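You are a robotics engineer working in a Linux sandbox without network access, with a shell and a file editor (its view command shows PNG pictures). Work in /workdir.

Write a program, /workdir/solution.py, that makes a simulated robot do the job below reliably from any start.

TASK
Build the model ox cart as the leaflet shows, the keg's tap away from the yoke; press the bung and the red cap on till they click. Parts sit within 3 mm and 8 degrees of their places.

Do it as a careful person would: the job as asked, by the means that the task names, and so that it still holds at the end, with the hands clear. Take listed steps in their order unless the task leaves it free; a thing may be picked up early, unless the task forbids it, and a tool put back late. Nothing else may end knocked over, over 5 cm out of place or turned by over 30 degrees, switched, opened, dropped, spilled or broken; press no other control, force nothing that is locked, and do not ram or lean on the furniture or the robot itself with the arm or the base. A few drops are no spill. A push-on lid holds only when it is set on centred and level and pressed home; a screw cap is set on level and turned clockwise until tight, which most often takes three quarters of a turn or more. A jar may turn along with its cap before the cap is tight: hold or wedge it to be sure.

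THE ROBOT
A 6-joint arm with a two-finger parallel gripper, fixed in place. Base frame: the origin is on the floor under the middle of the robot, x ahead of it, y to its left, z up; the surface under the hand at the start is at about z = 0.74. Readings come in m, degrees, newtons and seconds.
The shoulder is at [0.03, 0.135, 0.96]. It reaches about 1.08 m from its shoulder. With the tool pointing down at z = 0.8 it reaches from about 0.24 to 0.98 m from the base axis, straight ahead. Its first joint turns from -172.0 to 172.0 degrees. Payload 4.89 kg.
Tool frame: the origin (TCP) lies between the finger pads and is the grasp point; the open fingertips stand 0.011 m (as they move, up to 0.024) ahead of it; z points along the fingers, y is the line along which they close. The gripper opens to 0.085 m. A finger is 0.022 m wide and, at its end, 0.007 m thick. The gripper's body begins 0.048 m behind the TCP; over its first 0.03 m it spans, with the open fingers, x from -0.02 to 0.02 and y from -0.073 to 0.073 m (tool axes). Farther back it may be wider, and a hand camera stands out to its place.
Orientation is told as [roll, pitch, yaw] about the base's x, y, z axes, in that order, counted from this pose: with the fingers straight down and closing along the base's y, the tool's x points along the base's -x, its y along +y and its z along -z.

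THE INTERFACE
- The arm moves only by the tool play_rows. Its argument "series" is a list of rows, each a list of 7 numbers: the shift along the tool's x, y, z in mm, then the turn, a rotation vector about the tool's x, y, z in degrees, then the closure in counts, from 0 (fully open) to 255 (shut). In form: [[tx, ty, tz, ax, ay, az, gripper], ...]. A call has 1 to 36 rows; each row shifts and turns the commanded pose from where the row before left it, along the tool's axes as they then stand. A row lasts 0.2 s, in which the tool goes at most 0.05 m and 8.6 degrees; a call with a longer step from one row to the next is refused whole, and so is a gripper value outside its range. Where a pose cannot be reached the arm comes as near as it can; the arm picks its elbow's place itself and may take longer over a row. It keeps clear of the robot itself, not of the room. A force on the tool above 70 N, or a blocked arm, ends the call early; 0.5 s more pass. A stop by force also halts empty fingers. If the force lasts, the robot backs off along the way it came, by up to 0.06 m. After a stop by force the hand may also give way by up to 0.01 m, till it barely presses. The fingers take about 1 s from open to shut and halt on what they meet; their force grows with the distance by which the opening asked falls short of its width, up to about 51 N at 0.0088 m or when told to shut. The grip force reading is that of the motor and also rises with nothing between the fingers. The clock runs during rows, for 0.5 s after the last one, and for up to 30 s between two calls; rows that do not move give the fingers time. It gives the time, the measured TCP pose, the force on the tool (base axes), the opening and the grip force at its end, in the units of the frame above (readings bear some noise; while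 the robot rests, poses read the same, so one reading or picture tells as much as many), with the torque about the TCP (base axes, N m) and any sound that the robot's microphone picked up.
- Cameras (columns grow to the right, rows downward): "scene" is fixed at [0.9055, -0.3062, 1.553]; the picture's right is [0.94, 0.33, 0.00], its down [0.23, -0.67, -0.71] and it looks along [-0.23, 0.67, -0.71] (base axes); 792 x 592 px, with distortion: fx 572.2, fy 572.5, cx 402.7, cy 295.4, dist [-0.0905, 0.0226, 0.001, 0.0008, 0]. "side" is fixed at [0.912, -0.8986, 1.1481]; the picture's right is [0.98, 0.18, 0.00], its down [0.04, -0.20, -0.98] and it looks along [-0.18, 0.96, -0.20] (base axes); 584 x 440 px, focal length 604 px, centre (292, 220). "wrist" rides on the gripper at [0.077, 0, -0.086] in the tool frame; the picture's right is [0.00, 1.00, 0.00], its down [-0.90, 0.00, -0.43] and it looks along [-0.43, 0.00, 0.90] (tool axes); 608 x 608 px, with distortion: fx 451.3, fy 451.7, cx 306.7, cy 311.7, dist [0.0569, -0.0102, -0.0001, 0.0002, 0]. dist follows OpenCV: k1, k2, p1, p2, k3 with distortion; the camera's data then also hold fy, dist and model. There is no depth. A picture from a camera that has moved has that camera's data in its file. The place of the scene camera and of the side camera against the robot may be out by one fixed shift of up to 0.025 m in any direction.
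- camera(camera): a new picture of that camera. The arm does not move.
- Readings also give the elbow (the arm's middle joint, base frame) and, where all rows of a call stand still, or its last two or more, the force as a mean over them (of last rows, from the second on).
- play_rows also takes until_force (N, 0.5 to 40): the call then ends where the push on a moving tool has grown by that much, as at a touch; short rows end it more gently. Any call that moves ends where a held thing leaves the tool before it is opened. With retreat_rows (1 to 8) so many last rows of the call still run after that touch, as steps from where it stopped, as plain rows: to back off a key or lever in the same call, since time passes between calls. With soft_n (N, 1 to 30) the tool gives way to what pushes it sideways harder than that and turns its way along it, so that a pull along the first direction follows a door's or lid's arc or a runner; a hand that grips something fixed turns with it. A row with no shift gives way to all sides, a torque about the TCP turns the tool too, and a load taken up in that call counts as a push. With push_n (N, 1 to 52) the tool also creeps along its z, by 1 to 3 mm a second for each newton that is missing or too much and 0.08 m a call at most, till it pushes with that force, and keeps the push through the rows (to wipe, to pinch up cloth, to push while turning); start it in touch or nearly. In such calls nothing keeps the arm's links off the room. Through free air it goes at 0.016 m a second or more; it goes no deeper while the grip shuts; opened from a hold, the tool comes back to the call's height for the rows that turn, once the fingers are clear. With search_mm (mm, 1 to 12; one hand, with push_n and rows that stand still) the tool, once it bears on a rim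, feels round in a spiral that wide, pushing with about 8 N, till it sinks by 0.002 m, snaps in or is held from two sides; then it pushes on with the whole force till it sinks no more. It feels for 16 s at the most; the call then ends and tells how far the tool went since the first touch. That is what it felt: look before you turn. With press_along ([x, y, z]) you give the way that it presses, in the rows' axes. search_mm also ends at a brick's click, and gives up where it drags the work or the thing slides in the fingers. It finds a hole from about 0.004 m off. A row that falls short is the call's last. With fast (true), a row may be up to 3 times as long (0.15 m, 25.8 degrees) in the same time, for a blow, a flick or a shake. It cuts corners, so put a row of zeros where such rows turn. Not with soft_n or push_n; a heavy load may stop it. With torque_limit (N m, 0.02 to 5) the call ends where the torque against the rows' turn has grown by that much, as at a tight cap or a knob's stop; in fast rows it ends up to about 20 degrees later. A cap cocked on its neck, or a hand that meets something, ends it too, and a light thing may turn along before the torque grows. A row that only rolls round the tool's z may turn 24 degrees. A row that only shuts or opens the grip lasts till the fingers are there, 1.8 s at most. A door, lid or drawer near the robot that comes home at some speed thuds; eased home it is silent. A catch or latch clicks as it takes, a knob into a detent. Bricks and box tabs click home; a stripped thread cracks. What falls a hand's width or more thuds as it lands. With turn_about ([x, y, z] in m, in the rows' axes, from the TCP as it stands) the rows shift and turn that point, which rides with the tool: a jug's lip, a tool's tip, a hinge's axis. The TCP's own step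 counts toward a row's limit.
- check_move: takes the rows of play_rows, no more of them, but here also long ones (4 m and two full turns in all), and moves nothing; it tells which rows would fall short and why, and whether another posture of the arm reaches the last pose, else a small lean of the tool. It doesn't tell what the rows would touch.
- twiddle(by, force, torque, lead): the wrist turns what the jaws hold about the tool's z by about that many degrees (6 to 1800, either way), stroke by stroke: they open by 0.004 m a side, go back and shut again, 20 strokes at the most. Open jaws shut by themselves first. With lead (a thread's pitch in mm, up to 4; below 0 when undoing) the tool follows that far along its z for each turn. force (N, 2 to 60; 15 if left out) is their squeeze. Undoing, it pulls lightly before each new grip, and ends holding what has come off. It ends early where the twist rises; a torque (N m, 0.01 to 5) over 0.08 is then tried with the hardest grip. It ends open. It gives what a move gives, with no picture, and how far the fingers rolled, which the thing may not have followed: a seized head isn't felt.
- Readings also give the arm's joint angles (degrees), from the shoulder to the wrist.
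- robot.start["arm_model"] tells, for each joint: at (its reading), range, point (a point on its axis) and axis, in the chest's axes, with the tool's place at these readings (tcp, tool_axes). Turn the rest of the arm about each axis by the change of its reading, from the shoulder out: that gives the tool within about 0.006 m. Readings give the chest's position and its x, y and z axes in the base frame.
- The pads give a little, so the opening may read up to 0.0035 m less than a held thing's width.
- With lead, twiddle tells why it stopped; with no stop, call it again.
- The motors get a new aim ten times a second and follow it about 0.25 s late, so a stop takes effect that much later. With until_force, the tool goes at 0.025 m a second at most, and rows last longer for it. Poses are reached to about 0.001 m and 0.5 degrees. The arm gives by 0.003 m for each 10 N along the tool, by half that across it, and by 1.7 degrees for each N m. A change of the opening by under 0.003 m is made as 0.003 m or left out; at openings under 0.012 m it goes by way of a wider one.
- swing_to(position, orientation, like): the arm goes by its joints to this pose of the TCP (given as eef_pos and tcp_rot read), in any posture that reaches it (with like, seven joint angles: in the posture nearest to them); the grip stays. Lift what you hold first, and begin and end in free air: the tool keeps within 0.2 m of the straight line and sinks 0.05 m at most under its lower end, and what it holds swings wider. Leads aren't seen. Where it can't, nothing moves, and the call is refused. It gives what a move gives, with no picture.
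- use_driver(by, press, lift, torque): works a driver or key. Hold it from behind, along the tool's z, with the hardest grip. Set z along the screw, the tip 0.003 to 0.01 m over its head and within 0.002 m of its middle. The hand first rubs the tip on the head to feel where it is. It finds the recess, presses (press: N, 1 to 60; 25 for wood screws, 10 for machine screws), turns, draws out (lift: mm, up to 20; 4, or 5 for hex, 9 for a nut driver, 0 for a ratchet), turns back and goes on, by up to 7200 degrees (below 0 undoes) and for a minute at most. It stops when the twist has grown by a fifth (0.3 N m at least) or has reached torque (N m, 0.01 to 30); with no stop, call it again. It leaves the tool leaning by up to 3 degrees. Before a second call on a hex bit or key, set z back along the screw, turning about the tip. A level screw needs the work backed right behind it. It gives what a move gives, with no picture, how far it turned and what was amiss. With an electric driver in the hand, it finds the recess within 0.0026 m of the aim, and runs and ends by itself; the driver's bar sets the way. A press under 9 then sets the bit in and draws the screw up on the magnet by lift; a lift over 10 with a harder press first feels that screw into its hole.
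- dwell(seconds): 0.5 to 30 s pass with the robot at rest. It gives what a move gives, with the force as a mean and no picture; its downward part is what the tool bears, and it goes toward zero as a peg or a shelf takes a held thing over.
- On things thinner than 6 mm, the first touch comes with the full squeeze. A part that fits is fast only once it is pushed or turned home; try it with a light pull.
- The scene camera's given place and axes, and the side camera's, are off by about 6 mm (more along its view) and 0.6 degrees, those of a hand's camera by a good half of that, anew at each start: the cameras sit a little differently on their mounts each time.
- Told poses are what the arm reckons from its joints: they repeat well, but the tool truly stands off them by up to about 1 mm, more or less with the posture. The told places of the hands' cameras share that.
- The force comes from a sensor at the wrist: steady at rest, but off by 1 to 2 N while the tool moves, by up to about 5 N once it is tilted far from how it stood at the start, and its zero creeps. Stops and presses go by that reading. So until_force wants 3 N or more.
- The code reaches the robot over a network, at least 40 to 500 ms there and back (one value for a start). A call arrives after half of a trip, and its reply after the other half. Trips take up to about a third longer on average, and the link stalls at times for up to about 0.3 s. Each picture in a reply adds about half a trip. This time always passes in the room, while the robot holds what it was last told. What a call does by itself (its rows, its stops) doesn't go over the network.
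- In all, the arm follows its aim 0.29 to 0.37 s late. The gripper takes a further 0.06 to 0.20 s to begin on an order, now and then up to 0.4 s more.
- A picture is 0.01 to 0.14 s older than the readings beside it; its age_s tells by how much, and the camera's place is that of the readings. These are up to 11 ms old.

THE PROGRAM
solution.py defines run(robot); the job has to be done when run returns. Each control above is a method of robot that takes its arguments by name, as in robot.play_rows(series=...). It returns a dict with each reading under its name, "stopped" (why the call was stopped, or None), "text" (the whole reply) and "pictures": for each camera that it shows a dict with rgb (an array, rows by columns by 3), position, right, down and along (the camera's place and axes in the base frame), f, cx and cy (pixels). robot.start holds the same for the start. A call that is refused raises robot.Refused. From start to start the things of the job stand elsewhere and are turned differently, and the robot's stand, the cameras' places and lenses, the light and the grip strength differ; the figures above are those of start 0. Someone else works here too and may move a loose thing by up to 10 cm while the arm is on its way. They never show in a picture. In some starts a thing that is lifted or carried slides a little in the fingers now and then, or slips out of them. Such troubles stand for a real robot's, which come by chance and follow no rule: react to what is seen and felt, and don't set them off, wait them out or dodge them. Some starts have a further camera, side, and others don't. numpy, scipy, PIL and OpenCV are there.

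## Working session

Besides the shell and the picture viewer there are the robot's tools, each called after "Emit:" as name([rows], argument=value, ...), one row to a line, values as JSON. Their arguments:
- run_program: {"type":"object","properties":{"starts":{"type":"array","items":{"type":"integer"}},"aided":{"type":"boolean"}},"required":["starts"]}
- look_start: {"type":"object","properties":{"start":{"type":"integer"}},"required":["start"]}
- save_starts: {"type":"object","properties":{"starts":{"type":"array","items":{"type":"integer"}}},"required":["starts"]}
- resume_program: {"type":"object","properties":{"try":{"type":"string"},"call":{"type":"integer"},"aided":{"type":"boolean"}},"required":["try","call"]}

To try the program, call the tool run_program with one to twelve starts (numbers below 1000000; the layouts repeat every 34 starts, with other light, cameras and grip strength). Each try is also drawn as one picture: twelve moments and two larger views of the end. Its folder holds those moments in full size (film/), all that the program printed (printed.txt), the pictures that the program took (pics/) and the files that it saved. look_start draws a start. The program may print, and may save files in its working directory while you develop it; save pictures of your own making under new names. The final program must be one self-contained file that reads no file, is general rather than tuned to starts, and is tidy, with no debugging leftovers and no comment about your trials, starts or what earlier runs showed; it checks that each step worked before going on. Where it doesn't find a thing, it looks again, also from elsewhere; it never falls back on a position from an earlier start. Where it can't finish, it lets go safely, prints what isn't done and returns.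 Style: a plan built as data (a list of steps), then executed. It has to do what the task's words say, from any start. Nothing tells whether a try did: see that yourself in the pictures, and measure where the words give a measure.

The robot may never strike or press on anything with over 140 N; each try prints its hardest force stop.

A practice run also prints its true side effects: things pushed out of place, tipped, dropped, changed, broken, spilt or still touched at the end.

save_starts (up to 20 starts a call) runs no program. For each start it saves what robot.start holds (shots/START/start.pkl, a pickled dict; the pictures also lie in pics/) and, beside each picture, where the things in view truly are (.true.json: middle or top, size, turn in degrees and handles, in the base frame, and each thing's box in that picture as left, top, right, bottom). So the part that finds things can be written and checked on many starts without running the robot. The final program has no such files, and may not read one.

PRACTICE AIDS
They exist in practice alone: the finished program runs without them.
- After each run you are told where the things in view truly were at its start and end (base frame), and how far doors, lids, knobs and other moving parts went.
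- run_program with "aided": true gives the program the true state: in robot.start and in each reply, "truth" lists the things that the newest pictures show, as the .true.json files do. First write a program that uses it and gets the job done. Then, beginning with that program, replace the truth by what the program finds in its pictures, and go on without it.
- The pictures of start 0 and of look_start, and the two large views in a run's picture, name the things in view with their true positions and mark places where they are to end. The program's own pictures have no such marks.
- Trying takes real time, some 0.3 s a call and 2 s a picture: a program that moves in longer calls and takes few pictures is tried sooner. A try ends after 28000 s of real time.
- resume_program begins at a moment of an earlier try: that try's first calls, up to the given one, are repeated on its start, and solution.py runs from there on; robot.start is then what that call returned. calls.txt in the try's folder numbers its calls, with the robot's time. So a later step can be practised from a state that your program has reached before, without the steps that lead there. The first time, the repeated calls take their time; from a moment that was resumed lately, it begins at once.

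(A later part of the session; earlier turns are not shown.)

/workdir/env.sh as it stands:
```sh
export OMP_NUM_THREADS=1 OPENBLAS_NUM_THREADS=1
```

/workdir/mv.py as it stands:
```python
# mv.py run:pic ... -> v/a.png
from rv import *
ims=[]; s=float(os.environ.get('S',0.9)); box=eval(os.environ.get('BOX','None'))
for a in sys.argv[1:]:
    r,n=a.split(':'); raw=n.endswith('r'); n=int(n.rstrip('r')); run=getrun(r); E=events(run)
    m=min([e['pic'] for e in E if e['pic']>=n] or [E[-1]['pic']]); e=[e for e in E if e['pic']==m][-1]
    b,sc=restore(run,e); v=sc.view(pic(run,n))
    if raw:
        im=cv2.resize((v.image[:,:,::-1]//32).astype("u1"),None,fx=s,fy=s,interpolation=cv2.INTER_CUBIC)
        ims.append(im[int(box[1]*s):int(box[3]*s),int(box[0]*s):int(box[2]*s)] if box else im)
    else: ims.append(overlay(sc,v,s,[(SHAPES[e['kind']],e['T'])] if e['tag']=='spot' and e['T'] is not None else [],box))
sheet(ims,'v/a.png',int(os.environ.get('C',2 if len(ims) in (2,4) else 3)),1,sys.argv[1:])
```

Emit:
run_program(starts=[4,6,8,10,11,12,13,14,15,18], aided=true)

```text
start 4: the program ran to its end; ended at 888 s after 360 calls; force stops 0; side effects: none; picture: runs/017_start4/film.png
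truly, at the start (base frame, m): cart frame middle [0.545, 0.487, 0.803], turned -43.0 degrees; cart wheel middle [0.286, 0.588, 0.805], turned -53.0 degrees; linchpin middle [0.275, 0.488, 0.746], turned 160.0 degrees; cart wheel middle [0.347, 0.634, 0.805], turned -53.0 degrees; linchpin middle [0.488, 0.904, 0.746], turned -170.0 degrees; stake middle [0.314, 0.85, 0.799], turned -49.0 degrees; stake middle [0.347, 0.812, 0.799], turned -49.0 degrees; stake middle [0.38, 0.775, 0.799], turned -49.0 degrees; stake middle [0.277, 0.816, 0.799], turned -49.0 degrees; stake middle [0.31, 0.779, 0.799], turned -49.0 degrees; stake middle [0.343, 0.741, 0.799], turned -49.0 degrees; keg saddle middle [0.468, 0.282, 0.756], turned 166.0 degrees; keg saddle middle [0.657, 0.14, 0.756], turned 108.0 degrees; little keg middle [0.715, 0.248, 0.786], turned 153.0 degrees; yoke middle [0.861, 0.186, 0.788], turned -41.0 degrees; bung middle [0.903, 0.334, 0.749], turned -25.0 degrees
truly, at the end (base frame, m): cart frame middle [0.545, 0.487, 0.803], turned -43.0 degrees; cart wheel middle [0.466, 0.469, 0.817], turned -44.0 degrees; linchpin middle [0.543, 0.445, 0.763], turned 40.0 degrees; cart wheel middle [0.558, 0.567, 0.817], turned -44.0 degrees; stake middle [0.314, 0.85, 0.799], turned -49.0 degrees; stake middle [0.347, 0.812, 0.799], turned -49.0 degrees; stake middle [0.38, 0.775, 0.799], turned -49.0 degrees; stake middle [0.277, 0.816, 0.799], turned -49.0 degrees; stake middle [0.31, 0.779, 0.799], turned -49.0 degrees; stake middle [0.343, 0.741, 0.799], turned -49.0 degrees; keg saddle middle [0.468, 0.282, 0.756], turned 166.0 degrees; keg saddle middle [0.657, 0.14, 0.756], turned 108.0 degrees; little keg middle [0.715, 0.248, 0.786], turned 153.0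 degrees; yoke middle [0.861, 0.186, 0.788], turned -41.0 degrees; bung middle [0.903, 0.334, 0.749], turned -25.0 degrees; yoke cap middle [0.618, 0.204, 0.75], turned 161.0 degrees
fit pin: the arm was stopped on its way
fit pin: the arm was stopped on its way
fit pin: the hand can't get at the pin
fit pin: the hand can't get at the pin
fit pin: the hand can't get at the pin
fit pin: the hand can't get at the pin
fit pin: the hand can't get at the pin
fit pin: the hand can't get at the pin
fit pin: the hand can't get at the pin
fit pin: the hand can't get at the pin
fit pin: the hand can't get at the pin
fit pin: the hand can't get at the pin
Not done: fit pin, fit saddle, fit saddle, fit keg, fit bung, press bung, check cart, fit stake, fit stake, fit stake, fit stake, fit stake, fit stake, fit yoke, fit cap, press cap, check cart

start 6: the program ran to its end; ended at 1024 s after 377 calls; force stops 0; side effects: none; picture: runs/017_start6/film.png
truly, at the start (base frame, m): cart frame middle [0.489, 0.481, 0.803], turned -138.0 degrees; cart wheel middle [0.242, 0.541, 0.805], turned -29.0 degrees; linchpin middle [0.173, 0.69, 0.746], turned -158.0 degrees; cart wheel middle [0.279, 0.607, 0.805], turned -29.0 degrees; linchpin middle [0.585, 0.668, 0.746], turned 91.0 degrees; stake middle [0.355, 0.88, 0.799], turned -47.0 degrees; stake middle [0.389, 0.844, 0.799], turned -47.0 degrees; stake middle [0.423, 0.807, 0.799], turned -47.0 degrees; stake middle [0.318, 0.846, 0.799], turned -47.0 degrees; stake middle [0.353, 0.81, 0.799], turned -47.0 degrees; stake middle [0.387, 0.773, 0.799], turned -47.0 degrees; keg saddle middle [0.534, 0.271, 0.756], turned -175.0 degrees; keg saddle middle [0.741, 0.511, 0.756], turned -163.0 degrees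; little keg middle [0.748, 0.281, 0.786], turned -141.0 degrees; yoke middle [0.856, 0.177, 0.788], turned -58.0 degrees; bung middle [0.76, 0.132, 0.749], turned 20.0 degrees
truly, at the end (base frame, m): cart frame middle [0.489, 0.481, 0.803], turned -138.0 degrees; cart wheel middle [0.477, 0.561, 0.817], turned -138.0 degrees; linchpin middle [0.461, 0.579, 0.825], turned 42.0 degrees; cart wheel middle [0.567, 0.461, 0.817], turned -138.0 degrees; linchpin middle [0.583, 0.443, 0.825], turned -152.0 degrees; stake middle [0.502, 0.438, 0.875], turned 57.0 degrees; stake middle [0.55, 0.481, 0.875], turned -33.0 degrees; stake middle [0.597, 0.523, 0.875], turned -123.0 degrees; stake middle [0.447, 0.499, 0.875], turned -93.0 degrees; stake middle [0.495, 0.541, 0.875], turned -48.0 degrees; stake middle [0.543, 0.584, 0.875], turned -93.0 degrees; keg saddle middle [0.502, 0.493, 0.849], turned -138.0 degrees; keg saddle middle [0.544, 0.53, 0.849], turned 42.0 degrees; little keg middle [0.532, 0.52, 0.88], turned -138.0 degrees; yoke middle [0.389, 0.391, 0.84], turned -138.0 degrees; bung middle [0.523, 0.512, 0.913], turned -48.0 degrees
The ox cart is built.

start 8: the program ran to its end; ended at 1083 s after 453 calls; force stops 0; side effects: none; picture: runs/017_start8/film.png
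truly, at the start (base frame, m): cart frame middle [0.576, 0.483, 0.803], turned -34.0 degrees; cart wheel middle [0.213, 0.519, 0.805], turned -42.0 degrees; linchpin middle [0.334, 0.412, 0.746], turned 127.0 degrees; cart wheel middle [0.264, 0.576, 0.805], turned -42.0 degrees; linchpin middle [0.285, 0.663, 0.746], turned 132.0 degrees; stake middle [0.359, 0.851, 0.799], turned -55.0 degrees; stake middle [0.388, 0.811, 0.799], turned -55.0 degrees; stake middle [0.417, 0.77, 0.799], turned -55.0 degrees; stake middle [0.318, 0.822, 0.799], turned -55.0 degrees; stake middle [0.347, 0.782, 0.799], turned -55.0 degrees; stake middle [0.376, 0.741, 0.799], turned -55.0 degrees; keg saddle middle [0.451, 0.319, 0.756], turned -53.0 degrees; keg saddle middle [0.985, 0.136, 0.756], turned -95.0 degrees; little keg middle [0.738, 0.278, 0.786], turned 99.0 degrees; yoke middle [0.858, 0.163, 0.788], turned -48.0 degrees; bung middle [0.891, 0.11, 0.749], turned 122.0 degrees
truly, at the end (base frame, m): cart frame middle [0.576, 0.483, 0.803], turned -34.0 degrees; cart wheel middle [0.501, 0.452, 0.817], turned -34.0 degrees; linchpin middle [0.589, 0.583, 0.825], turned 12.0 degrees; cart wheel middle [0.576, 0.564, 0.817], turned -34.0 degrees; linchpin middle [0.487, 0.431, 0.825], turned 130.0 degrees; stake middle [0.615, 0.506, 0.875], turned 101.0 degrees; stake middle [0.561, 0.542, 0.875], turned 56.0 degrees; stake middle [0.508, 0.578, 0.875], turned -19.0 degrees; stake middle [0.569, 0.439, 0.875], turned -19.0 degrees; stake middle [0.515, 0.474, 0.875], turned 56.0 degrees; stake middle [0.462, 0.509, 0.875], turned -19.0 degrees; keg saddle middle [0.516, 0.524, 0.849], turned 146.0 degrees; keg saddle middle [0.562, 0.493, 0.849], turned 146.0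 degrees; little keg middle [0.529, 0.515, 0.88], turned -34.0 degrees; yoke middle [0.688, 0.408, 0.84], turned -34.0 degrees; bung middle [0.539, 0.508, 0.913], turned -138.0 degrees
press bung: the bung did not click
The ox cart is built.

start 10: the program ran to its end; ended at 1141 s after 394 calls; force stops 0; side effects: none; picture: runs/017_start10/film.png
truly, at the start (base frame, m): cart frame middle [0.453, 0.514, 0.803], turned -141.0 degrees; cart wheel middle [0.165, 0.619, 0.805], turned -62.0 degrees; linchpin middle [0.404, 0.94, 0.746], turned -37.0 degrees; cart wheel middle [0.233, 0.654, 0.805], turned -62.0 degrees; linchpin middle [0.251, 0.528, 0.746], turned 179.0 degrees; stake middle [0.235, 0.845, 0.799], turned -30.0 degrees; stake middle [0.278, 0.821, 0.799], turned -30.0 degrees; stake middle [0.322, 0.796, 0.799], turned -30.0 degrees; stake middle [0.21, 0.802, 0.799], turned -30.0 degrees; stake middle [0.254, 0.777, 0.799], turned -30.0 degrees; stake middle [0.297, 0.753, 0.799], turned -30.0 degrees; keg saddle middle [0.864, 0.36, 0.756], turned -117.0 degrees; keg saddle middle [0.509, 0.344, 0.756], turned -13.0 degrees; little keg middle [0.675, 0.379, 0.786], turned -144.0 degrees; yoke middle [0.742, 0.182, 0.788], turned -53.0 degrees; bung middle [0.698, 0.098, 0.749], turned -64.0 degrees
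truly, at the end (base frame, m): cart frame middle [0.454, 0.514, 0.803], turned -141.0 degrees; cart wheel middle [0.447, 0.595, 0.817], turned -141.0 degrees; linchpin middle [0.432, 0.614, 0.825], turned 23.0 degrees; cart wheel middle [0.531, 0.49, 0.817], turned -141.0 degrees; linchpin middle [0.546, 0.471, 0.825], turned -141.0 degrees; stake middle [0.464, 0.471, 0.875], turned -96.0 degrees; stake middle [0.515, 0.51, 0.875], turned -52.0 degrees; stake middle [0.564, 0.551, 0.875], turned -96.0 degrees; stake middle [0.413, 0.534, 0.875], turned -97.0 degrees; stake middle [0.463, 0.574, 0.875], turned -51.0 degrees; stake middle [0.514, 0.615, 0.875], turned -96.0 degrees; keg saddle middle [0.467, 0.525, 0.849], turned -141.0 degrees; keg saddle middle [0.511, 0.56, 0.849], turned -142.0 degrees; little keg middle [0.498, 0.55, 0.88], turned -142.0 degrees; yoke middle [0.348, 0.43, 0.84], turned -142.0 degrees; bung middle [0.489, 0.543, 0.913], turned -66.0 degrees
The ox cart is built.

start 11: the program ran to its end; ended at 718 s after 276 calls; force stops 0; side effects: none; picture: runs/017_start11/film.png
truly, at the start (base frame, m): cart frame middle [0.477, 0.432, 0.803], turned -125.0 degrees; cart wheel middle [0.272, 0.581, 0.805], turned -33.0 degrees; linchpin middle [0.266, 0.478, 0.746], turned -7.0 degrees; cart wheel middle [0.313, 0.645, 0.805], turned -33.0 degrees; linchpin middle [0.296, 0.893, 0.746], turned 128.0 degrees; stake middle [0.372, 0.825, 0.799], turned -45.0 degrees; stake middle [0.408, 0.79, 0.799], turned -45.0 degrees; stake middle [0.443, 0.754, 0.799], turned -45.0 degrees; stake middle [0.337, 0.79, 0.799], turned -45.0 degrees; stake middle [0.372, 0.754, 0.799], turned -45.0 degrees; stake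 middle [0.408, 0.719, 0.799], turned -45.0 degrees; keg saddle middle [0.604, 0.61, 0.756], turned 96.0 degrees; keg saddle middle [0.655, 0.194, 0.756], turned -52.0 degrees; little keg middle [0.908, 0.088, 0.768], turned 73.0 degrees; yoke middle [0.842, 0.214, 0.788], turned -46.0 degrees; bung middle [0.57, 0.223, 0.749], turned -20.0 degrees
truly, at the end (base frame, m): cart frame middle [0.477, 0.432, 0.803], turned -125.0 degrees; cart wheel middle [0.558, 0.43, 0.817], turned 54.0 degrees; linchpin middle [0.38, 0.479, 0.747], turned -47.0 degrees; cart wheel middle [0.449, 0.507, 0.817], turned -125.0 degrees; stake middle [0.372, 0.825, 0.799], turned -45.0 degrees; stake middle [0.408, 0.79, 0.799], turned -45.0 degrees; stake middle [0.443, 0.754, 0.799], turned -45.0 degrees; stake middle [0.337, 0.79, 0.799], turned -45.0 degrees; stake middle [0.372, 0.754, 0.799], turned -45.0 degrees; stake middle [0.408, 0.719, 0.799], turned -45.0 degrees; keg saddle middle [0.604, 0.61, 0.756], turned 96.0 degrees; keg saddle middle [0.655, 0.194, 0.756], turned -52.0 degrees; little keg middle [0.908, 0.088, 0.768], turned 73.0 degrees; yoke middle [0.842, 0.214, 0.788], turned -46.0 degrees; bung middle [0.57, 0.223, 0.749], turned -20.0 degrees; yoke cap middle [0.88, 0.359, 0.75], turned -91.0 degrees
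fit pin: the pin is not where it was
fit pin: the hand can't get at the pin
fit pin: the hand can't get at the pin
fit pin: the hand can't get at the pin
fit pin: the hand can't get at the pin
fit pin: the hand can't get at the pin
fit pin: the hand can't get at the pin
fit pin: the hand can't get at the pin
fit pin: the hand can't get at the pin
fit pin: the hand can't get at the pin
fit pin: the hand can't get at the pin
Not done: fit pin, fit saddle, fit saddle, fit keg, fit bung, press bung, check cart, fit stake, fit stake, fit stake, fit stake, fit stake, fit stake, fit yoke, fit cap, press cap, check cart

start 12: the program ran to its end; ended at 2329 s after 1172 calls; force stops 2, the hardest at 70 N; side effects: none; picture: runs/017_start12/film.png
truly, at the start (base frame, m): cart frame middle [0.562, 0.455, 0.803], turned -47.0 degrees; cart wheel middle [0.244, 0.516, 0.805], turned -35.0 degrees; linchpin middle [0.453, 0.278, 0.746], turned 60.0 degrees; cart wheel middle [0.287, 0.578, 0.805], turned -35.0 degrees; linchpin middle [0.416, 0.825, 0.746], turned -61.0 degrees; stake middle [0.315, 0.751, 0.799], turned -51.0 degrees; stake middle [0.347, 0.712, 0.799], turned -51.0 degrees; stake middle [0.378, 0.673, 0.799], turned -51.0 degrees; stake middle [0.276, 0.719, 0.799], turned -51.0 degrees; stake middle [0.308, 0.68, 0.799], turned -51.0 degrees; stake middle [0.339, 0.642, 0.799], turned -51.0 degrees; keg saddle middle [0.915, 0.168, 0.756], turned 44.0 degrees; keg saddle middle [0.652, 0.112, 0.758], turned 99.0 degrees; little keg middle [0.669, 0.238, 0.786], turned 38.0 degrees; yoke middle [0.803, 0.107, 0.788], turned -48.0 degrees; bung middle [0.742, 0.012, 0.749], turned 154.0 degrees
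truly, at the end (base frame, m): cart frame middle [0.784, 0.34, 0.817], turned -45.0 degrees; cart wheel middle [0.707, 0.327, 0.841], turned 133.0 degrees; linchpin middle [0.819, 0.438, 0.825], turned -90.0 degrees; cart wheel middle [0.801, 0.42, 0.821], turned 132.0 degrees; linchpin middle [0.691, 0.311, 0.853], turned 180.0 degrees; stake middle [0.865, 0.378, 0.763], turned -145.0 degrees; stake middle [0.789, 0.417, 0.883], turned 0.0 degrees; stake middle [0.746, 0.441, 0.886], turned -32.0 degrees; stake middle [0.764, 0.306, 0.898], turned -88.0 degrees; stake middle [0.732, 0.36, 0.895], turned -1.0 degrees; stake middle [0.695, 0.396, 0.895], turned -34.0 degrees; keg saddle middle [0.778, 0.357, 0.863], turned 135.0 degrees; keg saddle middle [0.738, 0.397, 0.863], turned 135.0 degrees; little keg middle [0.754, 0.388, 0.894], turned -45.0 degrees; yoke middle [0.883, 0.247, 0.854], turned -47.0 degrees; bung middle [0.766, 0.383, 0.926], turned -49.0 degrees
fit bung: the arm was stopped on its way
fit cap: the frame is not where it was
fit cap: a frame is not to be seen
fit cap: a frame is not to be seen
fit cap: a frame is not to be seen
fit cap: a frame is not to be seen
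fit cap: a frame is not to be seen
fit cap: a frame is not to be seen
fit cap: a frame is not to be seen
fit cap: a frame is not to be seen
fit cap: a frame is not to be seen
Not done: fit cap, press cap, check cart

start 13: the program ran to its end; ended at 1107 s after 423 calls; force stops 0; side effects: none; picture: runs/017_start13/film.png
truly, at the start (base frame, m): cart frame middle [0.441, 0.428, 0.803], turned -48.0 degrees; cart wheel middle [0.158, 0.563, 0.805], turned -57.0 degrees; linchpin middle [0.588, 0.532, 0.746], turned 2.0 degrees; cart wheel middle [0.222, 0.604, 0.805], turned -57.0 degrees; linchpin middle [0.516, 0.658, 0.746], turned 118.0 degrees; stake middle [0.277, 0.82, 0.799], turned -19.0 degrees; stake middle [0.324, 0.804, 0.799], turned -19.0 degrees; stake middle [0.372, 0.788, 0.799], turned -19.0 degrees; stake middle [0.261, 0.772, 0.799], turned -19.0 degrees; stake middle [0.308, 0.756, 0.799], turned -19.0 degrees; stake middle [0.356, 0.74, 0.799], turned -19.0 degrees; keg saddle middle [0.613, 0.078, 0.758], turned -23.0 degrees; keg saddle middle [0.864, 0.094, 0.756], turned -157.0 degrees; little keg middle [0.634, 0.274, 0.787], turned -39.0 degrees; yoke middle [0.737, 0.125, 0.788], turned -40.0 degrees; bung middle [0.739, 0.34, 0.749], turned -143.0 degrees
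truly, at the end (base frame, m): cart frame middle [0.442, 0.43, 0.803], turned -48.0 degrees; cart wheel middle [0.362, 0.418, 0.817], turned 132.0 degrees; linchpin middle [0.48, 0.525, 0.825], turned 6.0 degrees; cart wheel middle [0.463, 0.508, 0.817], turned 131.0 degrees; linchpin middle [0.344, 0.403, 0.825], turned 87.0 degrees; stake middle [0.486, 0.443, 0.875], turned -34.0 degrees; stake middle [0.444, 0.49, 0.875], turned 42.0 degrees; stake middle [0.382, 0.436, 0.875], turned 41.0 degrees; stake middle [0.425, 0.389, 0.875], turned -34.0 degrees; stake middle [0.401, 0.538, 0.875], turned -34.0 degrees; stake middle [0.34, 0.483, 0.875], turned -34.0 degrees; keg saddle middle [0.394, 0.485, 0.849], turned -48.0 degrees; keg saddle middle [0.431, 0.442, 0.849], turned 132.0 degrees; little keg middle [0.404, 0.473, 0.88], turned -48.0 degrees; yoke middle [0.532, 0.329, 0.84], turned -48.0 degrees; bung middle [0.412, 0.464, 0.913], turned -154.0 degrees
The ox cart is built.

start 14: the program ran to its end; ended at 2293 s after 1191 calls; force stops 0; side effects: none; picture: runs/017_start14/film.png
truly, at the start (base frame, m): cart frame middle [0.498, 0.369, 0.803], turned -154.0 degrees; cart wheel middle [0.215, 0.504, 0.805], turned -68.0 degrees; linchpin middle [0.682, 0.57, 0.746], turned -120.0 degrees; cart wheel middle [0.285, 0.532, 0.805], turned -68.0 degrees; linchpin middle [0.389, 0.572, 0.746], turned -18.0 degrees; stake middle [0.31, 0.795, 0.799], turned -33.0 degrees; stake middle [0.353, 0.768, 0.799], turned -33.0 degrees; stake middle [0.395, 0.741, 0.799], turned -33.0 degrees; stake middle [0.284, 0.753, 0.799], turned -33.0 degrees; stake middle [0.326, 0.726, 0.799], turned -33.0 degrees; stake middle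 [0.368, 0.699, 0.799], turned -33.0 degrees; keg saddle middle [0.944, 0.216, 0.756], turned -154.0 degrees; keg saddle middle [0.888, 0.036, 0.756], turned -76.0 degrees; little keg middle [0.715, 0.244, 0.787], turned -35.0 degrees; yoke middle [0.805, 0.118, 0.788], turned -35.0 degrees; bung middle [0.806, 0.309, 0.749], turned -24.0 degrees
truly, at the end (base frame, m): cart frame middle [0.631, 0.403, 0.813], turned -120.0 degrees; cart wheel middle [0.59, 0.478, 0.82], turned 60.0 degrees; linchpin middle [0.723, 0.397, 0.854], turned -103.0 degrees; cart wheel middle [0.71, 0.41, 0.833], turned 60.0 degrees; linchpin middle [0.571, 0.488, 0.826], turned 75.0 degrees; stake middle [0.779, 0.325, 0.746], turned -45.0 degrees; stake middle [0.694, 0.348, 0.746], turned 123.0 degrees; stake middle [0.657, 0.296, 0.746], turned -40.0 degrees; stake middle [0.576, 0.414, 0.882], turned -49.0 degrees; stake middle [0.608, 0.471, 0.881], turned -42.0 degrees; stake middle [0.538, 0.648, 0.746], turned -51.0 degrees; keg saddle middle [0.663, 0.469, 0.858], turned -120.0 degrees; keg saddle middle [0.635, 0.42, 0.859], turned -120.0 degrees; little keg middle [0.591, 0.711, 0.768], turned 51.0 degrees; yoke middle [0.561, 0.288, 0.851], turned -120.0 degrees; bung middle [0.575, 0.739, 0.756], turned -74.0 degrees
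fit cap: the frame is not where it was
fit cap: a frame is not to be seen
fit cap: a frame is not to be seen
fit cap: a frame is not to be seen
fit cap: a frame is not to be seen
fit cap: a frame is not to be seen
fit cap: a frame is not to be seen
fit cap: a frame is not to be seen
fit cap: a frame is not to be seen
fit cap: a frame is not to be seen
Not done: fit cap, press cap, check cart

start 15: the program ran to its end; ended at 1076 s after 394 calls; force stops 0; side effects: none; picture: runs/017_start15/film.png
truly, at the start (base frame, m): cart frame middle [0.471, 0.43, 0.803], turned 23.0 degrees; cart wheel middle [0.171, 0.485, 0.805], turned -47.0 degrees; linchpin middle [0.433, 0.654, 0.746], turned -42.0 degrees; cart wheel middle [0.227, 0.538, 0.805], turned -47.0 degrees; linchpin middle [0.34, 0.758, 0.746], turned 58.0 degrees; stake middle [0.238, 0.767, 0.799], turned -61.0 degrees; stake middle [0.262, 0.723, 0.799], turned -61.0 degrees; stake middle [0.286, 0.679, 0.799], turned -61.0 degrees; stake middle [0.194, 0.742, 0.799], turned -61.0 degrees; stake middle [0.218, 0.698, 0.799], turned -61.0 degrees; stake middle [0.243, 0.655, 0.799], turned -61.0 degrees; keg saddle middle [0.769, 0.065, 0.756], turned -58.0 degrees; keg saddle middle [0.668, 0.097, 0.756], turned 36.0 degrees; little keg middle [0.557, 0.174, 0.768], turned 93.0 degrees; yoke middle [0.788, 0.197, 0.788], turned -42.0 degrees; bung middle [0.756, 0.394, 0.749], turned -47.0 degrees
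truly, at the end (base frame, m): cart frame middle [0.471, 0.43, 0.803], turned 23.0 degrees; cart wheel middle [0.455, 0.351, 0.817], turned 23.0 degrees; linchpin middle [0.394, 0.497, 0.825], turned -4.0 degrees; cart wheel middle [0.403, 0.474, 0.817], turned 23.0 degrees; linchpin middle [0.466, 0.329, 0.825], turned -156.0 degrees; stake middle [0.504, 0.399, 0.875], turned 53.0 degrees; stake middle [0.445, 0.375, 0.875], turned 113.0 degrees; stake middle [0.354, 0.425, 0.875], turned 23.0 degrees; stake middle [0.472, 0.475, 0.875], turned 38.0 degrees; stake middle [0.413, 0.451, 0.875], turned 113.0 degrees; stake middle [0.387, 0.35, 0.875], turned 23.0 degrees; keg saddle middle [0.456, 0.424, 0.849], turned 23.0 degrees; keg saddle middle [0.404, 0.402, 0.849], turned -157.0 degrees; little keg middle [0.419, 0.408, 0.88], turned 23.0 degrees; yoke middle [0.595, 0.483, 0.84], turned 23.0 degrees; bung middle [0.43, 0.412, 0.913], turned 68.0 degrees
The ox cart is built.

start 18: the program ran to its end; ended at 1450 s after 520 calls; force stops 0; side effects: none; picture: runs/017_start18/film.png
truly, at the start (base frame, m): cart frame middle [0.601, 0.529, 0.803], turned 55.0 degrees; cart wheel middle [0.327, 0.582, 0.805], turned -57.0 degrees; linchpin middle [0.524, 0.851, 0.746], turned -4.0 degrees; cart wheel middle [0.391, 0.624, 0.805], turned -57.0 degrees; linchpin middle [0.363, 0.914, 0.746], turned -19.0 degrees; stake middle [0.38, 0.832, 0.799], turned -48.0 degrees; stake middle [0.413, 0.795, 0.799], turned -48.0 degrees; stake middle [0.447, 0.757, 0.799], turned -48.0 degrees; stake middle [0.343, 0.798, 0.799], turned -48.0 degrees; stake middle [0.376, 0.761, 0.799], turned -48.0 degrees; stake middle [0.409,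 0.724, 0.799], turned -48.0 degrees; keg saddle middle [1.0, 0.383, 0.756], turned 65.0 degrees; keg saddle middle [0.797, 0.154, 0.756], turned -64.0 degrees; little keg middle [0.675, 0.245, 0.768], turned 51.0 degrees; yoke middle [0.937, 0.237, 0.788], turned -45.0 degrees; bung middle [0.956, 0.148, 0.749], turned 86.0 degrees
truly, at the end (base frame, m): cart frame middle [0.601, 0.529, 0.803], turned 55.0 degrees; cart wheel middle [0.63, 0.454, 0.817], turned 55.0 degrees; linchpin middle [0.501, 0.545, 0.825], turned 70.0 degrees; cart wheel middle [0.52, 0.531, 0.817], turned 55.0 degrees; linchpin middle [0.65, 0.441, 0.825], turned -110.0 degrees; stake middle [0.646, 0.522, 0.875], turned 71.0 degrees; stake middle [0.542, 0.516, 0.875], turned 145.0 degrees; stake middle [0.504, 0.463, 0.875], turned 70.0 degrees; stake middle [0.578, 0.568, 0.875], turned 115.0 degrees; stake middle [0.609, 0.469, 0.875], turned 163.0 degrees; stake middle [0.572, 0.417, 0.875], turned 71.0 degrees; keg saddle middle [0.592, 0.515, 0.849], turned 55.0 degrees; keg saddle middle [0.56, 0.47, 0.849], turned 55.0 degrees; little keg middle [0.568, 0.482, 0.88], turned 55.0 degrees; yoke middle [0.679, 0.639, 0.84], turned -125.0 degrees; bung middle [0.575, 0.492, 0.913], turned 161.0 degrees
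fit saddle: the frame is not where it was
check cart: the keg is out of place
The ox cart is built.
```

```bash
cd /workdir && f() { awk -v pat="$2" -v n=$3 '$0~pat&&!s{s=NR} s&&NR<s+n' runs/$1/log.txt | sed 's/array(//g; s/  */ /g; s/\[ /[/g' | cut -c1-200; }; f 017_start12 "take cap" 34; echo; f 017_start14 "take cap" 34
```

```text
[383 p93 1160s] take cap [881.78 253.27 750.67] cost 1.0 tilt 0 0 ((0, 0, 7.5), [0., 1., 0.]), 18) open 29 29
[384 p93 1163s] TEXT None ['stops so far: 1, the hardest at 70 N'] [-0.8, 0.4, -0.6]
[385 p94 1164s] refit cap True 0.9 [0.2 -0.12 -0. 0.06 -0.73 0.22]
[386 p94 1165s] TEXT None ['stops so far: 1, the hardest at 70 N'] [-0.6, 0.4, -0.8]
[387 p94 1166s] TEXT None ['stops so far: 1, the hardest at 70 N'] [-0.1, 0.3, -0.5]
[388 p94 1169s] TEXT None ['stops so far: 1, the hardest at 70 N'] [-0.3, -0.2, 0.0]
[388 p94 1169s] feel 8 False before [-0.01 0.23 -0.49] after [-0.2 0.33 -0.5 -0.04 0. -0.11] [-0.3 -0.2 0. ]
[389 p94 1171s] TEXT None ['stops so far: 1, the hardest at 70 N'] [0.0, -0.3, -0.1]
[390 p94 1175s] TEXT None ['stops so far: 1, the hardest at 70 N'] [0.3, 0.2, -0.7]
[390 p94 1175s] feel 40 False before [-0.2 0.33 -0.3 ] after [0.6 0.63 -0.8 -0.04 0. -0.11] [0.3 0.2 -0.7]
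[390 p94 1175s] held 17.3 [0.3 0.2 -0.7] [-0.29 0. -0.29 -0. 0.04 0. ]
[391 p94 1183s] TEXT None ['stops so far: 1, the hardest at 70 N'] [0.3, -0.1, -0.2]
[392 p94 1189s] TEXT None ['stops so far: 1, the hardest at 70 N'] [-0.3, 0.0, 0.0]
[393 p95 1190s] sight 1.0 1 [1.31 -0.01 1.74 0.02 -3.74 0.01]
[393 p95 1190s] refit frame True 0.87 [0.13 0.19 0.02 -0.04 -0.02 0.14]
[394 p95 1192s] TEXT None ['stops so far: 1, the hardest at 70 N'] [-0.2, 0.0, -0.1]
[395 p95 1197s] TEXT stopped in row 7: the force on the tool changed by as much as was asked; the commanded pose now lies on the row's line, as far along as the tool got ['stops so far: 1, the hardest
[395 p95 1197s] feel 9 True before [0.46 0.19 -0.51] after [0.41 -0.15 10.97 -0.12 0.15 0. ] [-1.2 -0.5 0.9]
[396 p95 1202s] TEXT None ['stops so far: 1, the hardest at 70 N'] [-1.8, -1.1, 3.1]
[396 p95 1202s] bear [-0.23 -0.01 11.9 ] [-0.4 -0.5 -4.1 0. 0. 0. ] [-1.8 -1.1 3.1]
[397 p95 1208s] TEXT None ['heard: snap', 'stops so far: 1, the hardest at 70 N'] [-5.4, -2.8, 15.4]
[397 p95 1208s] bear [-0.25 -0.01 18.9 ] [-0.7 -0.2 -1.4 0.07 -0.07 -0. ] [-5.4 -2.8 15.4]
[398 p95 1213s] TEXT None ['stops so far: 1, the hardest at 70 N'] [-0.5, -0.3, 0.9]
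[399 p95 1225s] TEXT None ['stops so far: 1, the hardest at 70 N'] [-2.8, 2.2, -11.6]
[399 p95 1225s] feel 25 False before [0. 0. 0.] after [-0.73 0.48 -2.63 -0.33 0.09 0.02] [-2.8 2.2 -11.6]
[400 p96 1226s] sight 0.97 1 [-0.08 -0.06 0.15 0.37 -1.4 0.03]
[400 p96 1226s] refit frame False 0.08 [0. 0. 0. 0. 0. 0.]
[400 p96 1226s] PRINT fit cap: the frame is not where it was
[401 p96 1233s] TEXT None ['stops so far: 1, the hardest at 70 N'] [-1.2, -0.2, -9.8]
[402 p96 1261s] TEXT stopped in row 28: the force on the tool passed its limit at 70 N (the readings are from after the stop); the commanded pose is now the measured one ['heard: thud', 'stops so far:
[403 p96 1267s] TEXT None ['stops so far: 2, the hardest at 70 N'] [-0.9, 0.7, -4.8]
[404 p96 1272s] TEXT stopped in row 3: the force on the tool changed by as much as was asked; the commanded pose now lies on the row's line, as far along as the tool got ['stops so far: 2, the hardest
[404 p96 1272s] feel 5 True before [0.1 0. 0.1] after [0.4 -0.1 166.6 0.01 0.1 0. ] [-2.5 0.2 -6. ]
[405 p96 1277s] TEXT None ['stops so far: 2, the hardest at 70 N'] [-0.7, 0.3, -0.5]

[366 p91 1091s] take cap [862.54 275.94 750.02] cost 0.8 tilt 0 0 ((0, 0, 7.5), [0., 1., 0.]), 18) open 29 29
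[368 p92 1098s] refit cap True 0.91 [0.03 0.11 0.05 0.62 -0.14 -0.59]
[371 p92 1104s] feel 8 False before [0.08 -0.01 -0.2 ] after [0.75 0.1 -0.78 -0.09 0.01 0.13] [-0.3 1.7 0.7]
[373 p92 1109s] feel 40 False before [0.75 0.1 -0.58] after [0.45 0.4 -0.88 -0.09 0.01 0.13] [-0.1 2.1 0.3]
[373 p92 1109s] held 17.5 [-0.1 2.1 0.3] [-0.73 0. -0.58 -0. -0.01 -0. ]
[377 p93 1133s] sight 1.0 1 [1.21 0.02 1.81 0.13 -3.59 -0.02]
[377 p93 1133s] refit frame True 0.85 [0.45 0.04 -0.08 -0.09 -0.09 0.18]
[379 p93 1142s] TEXT stopped in row 9: the force on the tool changed by as much as was asked; the commanded pose now lies on the row's line, as far along as the tool got ['heard: snap'] [-1.8, 5.3, 0.
[379 p93 1142s] feel 9 True before [-0.33 0.29 -0.02] after [-0.7 1.29 5.76 0.06 0.05 -0.09] [-1.8 5.3 0.3]
[381 p93 1157s] feel 25 False before [0. 0. 0.] after [0.91 -0.58 0.86 -0.11 0.41 -0.07] [-0.7 1.8 -9.1]
[382 p94 1158s] sight 0.97 1 [-0.09 -0.21 0.23 1. -1.92 0.07]
[382 p94 1158s] refit frame False 0.26 [0. 0. 0. 0. 0. 0.]
[382 p94 1158s] PRINT fit cap: the frame is not where it was
[384 p94 1187s] TEXT stopped in row 24: the held thing left the tool; the commanded pose is now the measured one ['heard: thud'] [-0.6, 1.9, 0.4]
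[387 p94 1193s] feel 10 False before [0. 0. 0.] after [-0.1 0. -0.1 0. 0. 0. ] [0. 1.7 -0.2]
[392 p96 1203s] spot frame 2 0.36 [137.39 30.19 2.24 -0.17 -0.08 -144.83]
[399 p99 1223s] spot frame 3 0.36 [135.62 30.59 4.13 0.03 -0.13 34.98]
[403 p101 1234s] spot frame 2 0.34 [-4.16 2.75 2.45 -0.01 -0.01 -0.3 ]
[403 p101 1235s] spot frame 3 0.32 [0. -0.3 -0. 0. 0.06 179.98]
[441 p120 1297s] spot frame 19 0.29 [0.22 0.46 -0.56 0. 0.07 179.96]
[467 p133 1337s] spot frame 13 0.1 [-7.62 3.03 -3.82 0.01 0.02 31.44]
[467 p133 1337s] PRINT fit cap: a frame is not to be seen
[469 p133 1340s] feel 10 False before [0.1 0.1 -0.1] after [-0.2 0.1 -0.1 -0.03 0.09 0.1 ] [-0.2 1.3 0.6]
[495 p146 1372s] spot frame 13 0.26 [1.96 0.04 -2.44 0.01 -0.02 -179.98]
[495 p146 1373s] spot cap 13 0.0 [0. 0. 0. 0. 0. 0.]
[499 p148 1381s] spot frame 2 0.35 [-4.52 3.03 3.36 -0. -0.01 -0.24]
[506 p151 1394s] spot frame 3 0.3 [-4.16 2.15 0. -0. -0.01 -0.37]
[544 p170 1432s] spot frame 19 0.35 [0.08 0.51 -0.56 -0.01 0. -0.04]
[548 p172 1440s] reckon [0.08 1.04 0.43 -0.07 0.01 0.08]
[548 p172 1441s] spot frame 2 0.32 [-4.1 1.54 1.31 -0.01 -0. -0.55]
[548 p172 1444s] spot frame 19 0.29 [0.22 0.28 -0.54 0. 0.05 179.95]
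[574 p185 1480s] spot frame 13 0.09 [7.07 13.54 -3.59 0.03 0.03 29.01]
[574 p185 1480s] PRINT fit cap: a frame is not to be seen
[576 p185 1483s] feel 10 False before [-0.1 0.2 0. ] after [0.2 0.3 0.6 -0.08 -0.03 0.04] [0.2 1.4 -0.2]
```

```bash
cd /workdir && g() { grep -v "TEXT None \['stops so far" runs/$1/log.txt | grep -B$3 -A$4 -m1 "$2" | sed 's/array(//g; s/  */ /g; s/\[ /[/g' | cut -c1-190; }; g 017_start12 "PRINT fit bung" 9 6; echo; g 017_start8 "PRINT press bung" 30 22; echo;  g 017_start18 "PRINT fit saddle" 8 14
```

```text
[203 p55 713s] refit frame True 0.9 [0.17 0.11 -0.13 0. 0. -0.01]
[203 p55 713s] sits keg True 0.92 [-0.35 0.23 0.47] [-0.04 0.06 -0.01]
[208 p57 724s] spot bung 2 0.9 [-0.28 -0.01 0.93 0.19 0.19 -0.25]
[208 p57 726s] take bung [741.96 12.94 749.03] cost 9.3 tilt 52 38 ((0, 0, 13.5), [0., 1., 0.]), 18) open 29 29
[210 p58 734s] refit bung True 0.93 [-0.12 -0.53 -0.02 -0.27 0.04 0.38]
[213 p58 739s] feel 8 False before [0.03 -0.27 0.19] after [-0.26 0.51 1.17 0.21 0.16 -0.04] [0.1 0.2 -0.8]
[215 p58 743s] feel 40 False before [-0.26 0.51 1.27] after [-0.16 0.61 1.07 0.21 0.16 -0.04] [-0.6 0.3 -1.7]
[215 p58 743s] held 17.3 [-0.6 0.3 -1.7] [-1.28 0. 0.52 0. -0.12 0. ]
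[216 p58 749s] TEXT stopped in row 20: the held thing left the tool; the commanded pose is now the measured one ['heard: thud'] [0.0, -0.3, -1.0]
[216 p58 749s] PRINT fit bung: the arm was stopped on its way
[218 p58 751s] feel 10 False before [-0.1 0.3 0. ] after [-0.2 0.2 0.4 0.14 0.01 -0.03] [0.2 0.7 -1.2]
[223 p60 762s] spot bung 2 0.92 [60.89 -29.09 18.71 -0.06 0.36 -50.51]
[227 p62 772s] spot bung 2 0.94 [0.16 0.25 0.05 0.19 0.05 0.3 ]
[227 p62 774s] take bung [748.76 184.85 767.65] cost 10.0 tilt 30 60 ((0, 0, 13.5), [0., 1., 0.]), 18) open 29 29
[230 p63 785s] refit bung True 0.82 [-0.46 0.07 -0.49 -0.55 -0.34 0.1 ]
[233 p63 790s] feel 8 False before [0.49 0.11 -0.28] after [0.21 -0.05 1.31 0.15 -0.03 -0.2 ] [-0.3 -0.2 0.5]

[249 p66 785s] feel 8 False before [-0.43 0.34 -0.09] after [-0.21 0.09 1.07 -0.25 0.15 -0.17] [0.7 -0.6 -0.7]
[251 p66 790s] feel 40 False before [-0.21 0.09 1.07] after [-0.31 -0.01 0.97 -0.22 0.11 -0.26] [0.4 -0.9 -1.4]
[251 p66 790s] held 17.0 [0.4 -0.9 -1.4] [-0.99 0. 0.35 -0. 0.07 0. ]
[254 p67 804s] sight 0.79 1 [-0.32 -0.04 -0.15 0.03 -0.04 -0.01]
[254 p67 804s] refit keg True 0.89 [-0.08 0.69 0.1 -0.14 -0.04 0.1 ]
[256 p67 811s] feel 9 True before [0.49 -0.06 0.16] after [0.5 -0.2 9.92 0.25 -0.39 0.17] [2.8 -0.2 1.4]
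[257 p67 814s] bear [3.1 -0.19 11.8 ] [0.5 0.5 -0.6 -0.09 -0.14 -0. ] [2.7 -1.7 8.5]
[258 p67 816s] bear [3.1 -0.18 18.8 ] [-0.2 0.4 -0.7 0.25 -0.16 0. ] [1.5 -3.3 13.8]
[259 p67 819s] bear [3.09 -0.17 25.8 ] [0. -0.3 -0.7 0.33 -0.22 0.1 ] [0.3 -2.6 21.2]
[260 p67 822s] bear [3.09 -0.16 32.8 ] [0.5 0.5 -1.9 0.16 -0.31 -0.1 ] [1.5 -2.1 26.3]
[261 p67 825s] bear [3.09 -0.15 39.8 ] [0.5 0.7 -5. 0.12 -0.18 0.05] [3. -0.4 26.8]
[262 p67 829s] bear [3.09 -0.14 46.8 ] [0.2 0.5 -1.3 0.18 0.09 0.1 ] [-0.7 -4.1 40. ]
[265 p67 838s] feel 15 False before [-0.9 0.3 -0.7] after [-0.53 1.12 -0.4 -0.55 0.26 -0.05] [2.5 -0.4 -0.4]
[266 p68 839s] refit keg True 0.89 [0.91 1.14 -0.11 0.92 -0.55 -0.27]
[266 p68 839s] sits bung True 0.51 [-0.2 0.1 1.14] [1.88 -6.16 0. ]
[269 p69 844s] refit keg True 0.88 [0.28 0.02 -0.04 -0.36 0.19 -0.12]
[269 p69 844s] sits bung True 0.42 [-0.37 0.3 4.81] [0.99 -6.59 0. ]
[272 p69 849s] feel 4 True before [-0.18 -0.24 -0.28] after [-0.04 0.59 10.59 -0.4 0.27 -0.21] [-1. -1. 0.6]
[273 p69 855s] push 3 [-1.5 -2.1 -0.4] [-1.4 -0.4 3.2]
[274 p69 859s] push 10 [0.8 1. -0.1] [-0.9 0.3 10.6]
[275 p69 863s] push 20 [0. 0.2 -0.3] [-0.2 0.1 20.1]
[276 p69 868s] push 32 [0.7 -0.2 -0.6] [-1.6 0.3 31.3]
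[277 p69 872s] push 44 [0.8 1. -0.1] [-2.3 -0.5 44.6]
[278 p69 876s] push 52 [0.2 0.2 -0.3] [-2.7 -1. 52. ]
[279 p69 881s] push 52 [0.1 -0.1 0. ] [-2.3 -1.2 51.9]
[282 p70 885s] refit keg True 0.89 [0.5 -0.93 0.01 -0.37 0.18 0.27]
[282 p70 885s] sits bung False 0.45 [-0.59 -0.1 4.08] [-0.62 -4.89 -0. ]
[287 p72 893s] spot bung 2 0.8 [0.99 1.22 0.58 -11.78 6.61 -2.64]
[287 p72 893s] refit keg True 0.85 [-0.08 -0.18 -0.04 -0.31 0.31 0.08]
[287 p72 893s] sits bung False 0.83 [-2.07 -0.18 4.64] [0.33 -17.71 -0. ]
[287 p72 893s] PRINT press bung: the bung did not click
[289 p72 895s] feel 10 False before [0.1 0. 0. ] after [-0.1 -0.1 0.1 0. 0. -0. ] [-1.3 -0.8 -0.6]
[293 p73 900s] refit keg True 0.9 [-0.14 -0.14 -0.19 0.15 -0.11 -0.14]
[293 p73 900s] sits bung True 0.91 [-1.72 0.36 2.51] [-3.07 -19.58 -0. ]
[296 p73 906s] feel 4 True before [-0.01 -0.34 0.07] after [0.49 -0.09 13.4 -0.01 0.06 -0.08] [-1.2 -0.8 0.8]
[297 p73 911s] push 3 [-5.2 -5.4 0.5] [-0.1 0.7 2.4]
[298 p73 915s] push 10 [-0.1 0.3 -0.4] [0.5 0.5 9.8]
[299 p73 920s] push 20 [0.6 0.2 -0.6] [0.5 0.3 19.9]
[300 p73 925s] push 32 [1.3 0.1 -1. ] [1.5 -0.2 31.1]
[301 p73 931s] TEXT None ['heard: snap'] [-4.1, -6.8, 44.4]
[301 p73 931s] push 44 [-1.5 -1.2 -5.4] [-4.1 -6.8 44.4]
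[311 p77 953s] refit frame True 0.82 [0.21 0.28 -0.02 -0.05 -0.05 0.02]
[311 p77 953s] refit frame True 0.82 [0.01 -0. -0.01 -0. -0.01 -0. ]
[311 p77 953s] sits wheel True 0.91 [-0.13 -0.65 0.35] [-0.14 0.19 0. ]
[311 p77 953s] refit frame True 0.82 [0. 0. -0. 0. -0. 0.]
[311 p77 953s] sits wheel True 0.91 [-0.06 -0.8 0.24] [-0.4 0.35 0. ]
[311 p77 954s] refit frame True 0.82 [0. 0. 0. -0. -0. 0.]
[311 p77 954s] sits pin True 0.81 [-1.18 -0.08 0.19] [3.4 -4.06 0. ]
[311 p77 954s] refit frame True 0.82 [-0. 0. 0. 0. 0. -0.]
[311 p77 954s] sits pin True 0.91 [0.22 0.35 0.39] [-2.38 -1.12 0. ]
[311 p77 954s] refit frame True 0.82 [0. -0. 0. -0. -0. 0.]
[311 p77 954s] sits keg True 0.83 [0.59 0.86 0.56] [0.47 -0.09 0.2 ]
[311 p77 955s] refit keg True 0.83 [0.01 0.02 0.02 -0.13 0.11 -0.01]

[204 p55 753s] spot saddle 2 0.83 [0.07 -0.81 0.84 -0.28 -0.37 -0.3 ]
[204 p55 753s] take saddle [749.42 449.26 755.49] cost 1.1 tilt 0 0 ((0, 0, 6), [1., 0., 0.]), 14) open 25 25
[207 p56 762s] refit saddle True 0.74 [0.16 0.21 -0.37 -0.29 0.21 0.07]
[210 p56 768s] feel 8 False before [0.18 -0.14 -0.14] after [-0.08 0.1 -0.81 -0.2 0.12 -0.26] [-0.3 0.1 0.9]
[212 p56 773s] feel 40 False before [-0.08 0.1 -0.61] after [-0.28 0.1 -1.21 -0.2 0.12 0.24] [0.1 0.2 0.4]
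[212 p56 773s] held 14.1 [0.1 0.2 0.4] [0.01 0. -0.61 -0. -0.2 -0. ]
[215 p57 784s] sight 0.85 1 [-0.11 0.03 -0.04 0.18 -0.43 -0.13]
[215 p57 785s] refit frame False 0.27 [0. 0. 0. 0. 0. 0.]
[215 p57 785s] PRINT fit saddle: the frame is not where it was
[219 p58 798s] sight 0.72 1 [0.01 -0.04 0.03 0.09 -0.25 0.25]
[221 p58 804s] feel 7 False before [-0.16 -0.31 -0.86] after [-0.82 -0.64 1.07 0.18 -0.12 0.12] [-0.9 -0.2 4.2]
[223 p58 808s] feel 15 False before [-0.72 -0.74 -0.83] after [-0.49 -0.74 -0.23 0.18 -0.12 0.12] [0. 0.5 0.4]
[228 p60 819s] spot frame 2 0.68 [2.17 -2.01 -0.46 -0.03 0.03 0.06]
[232 p62 831s] spot saddle 2 0.81 [0.04 -0.48 0.49 -0.36 0.22 0.14]
[232 p62 831s] take saddle [748.69 448.24 755.6 ] cost 1.1 tilt 0 0 ((0, 0, 6), [1., 0., 0.]), 14) open 25 25
[235 p63 837s] refit saddle True 0.68 [0.02 0.05 -0.43 -0.1 -0.13 -0. ]
[238 p63 842s] feel 8 False before [-0.37 -0.32 0.36] after [0.31 -0.15 -0.69 -0.22 -0.06 0.15] [-0.2 0.6 0.9]
[240 p63 846s] feel 40 False before [0.41 -0.15 -0.49] after [0.01 -0.15 -0.39 -0.12 -0.05 0.15] [-0.2 0.7 0.2]
[240 p63 846s] held 14.1 [-0.2 0.7 0.2] [-0.21 -0. -0.5 0. -0.12 -0. ]
[243 p64 858s] sight 0.87 1 [-0.14 0.11 -0.04 -0.79 0.19 -0.18]
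[243 p64 858s] refit frame True 0.91 [0.2 -0.17 0.24 -0.14 -0.08 0.05]
[245 p64 863s] feel 9 False before [0.02 -0.18 -0.38] after [0.32 -0.44 2.35 -0. 0.32 0.18] [-0.9 -0.5 7.1]
[247 p64 868s] feel 15 False before [0.32 -0.44 2.35] after [-0.69 -0.75 -0.35 0.09 -0.24 0.08] [-0.3 0.7 0.2]
```

```bash
cd /workdir && . ./env.sh && grep -B4 -A3 -m1 "passed its limit\|hardest at 70" runs/017_start12/log.txt | sed 's/array(//g; s/  */ /g; s/\[ /[/g' | cut -c1-260; S=1.6 C=2 BOX="(130,150,470,490)" python mv.py 17_8:67 17_8:68r 17_8:69r 17_8:73r
```

```text
[257 p66 856s] feel 4 True before [-0.39 -0.34 -0.28] after [-0.32 -0.18 9.4 0.13 0.08 0.17] [0. 0.4 1.2]
[258 p66 860s] push 10 [0.2 0.7 -0.4] [-1. 0.4 10.7]
[259 p66 865s] push 20 [-0.5 -0.2 -0.5] [-0.9 0.7 19.9]
[260 p66 868s] push 32 [0.8 0.2 -1.1] [-2.1 0.3 31.3]
[261 p66 871s] TEXT stopped in row 3: the force on the tool passed its limit at 70 N (the readings are from after the stop); the commanded pose is now the measured one ['heard: snap', 'stops so far: 1, the hardest at 70 N'] [-0.3, 0.1, 3.9]
[261 p66 871s] push 44 [0. 0. -3.7] [-0.3 0.1 3.9]
[262 p66 873s] TEXT None ['stops so far: 1, the hardest at 70 N'] [-0.5, 0.4, -0.8]
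[263 p66 875s] TEXT None ['stops so far: 1, the hardest at 70 N'] [-0.4, 0.3, -1.0]
```

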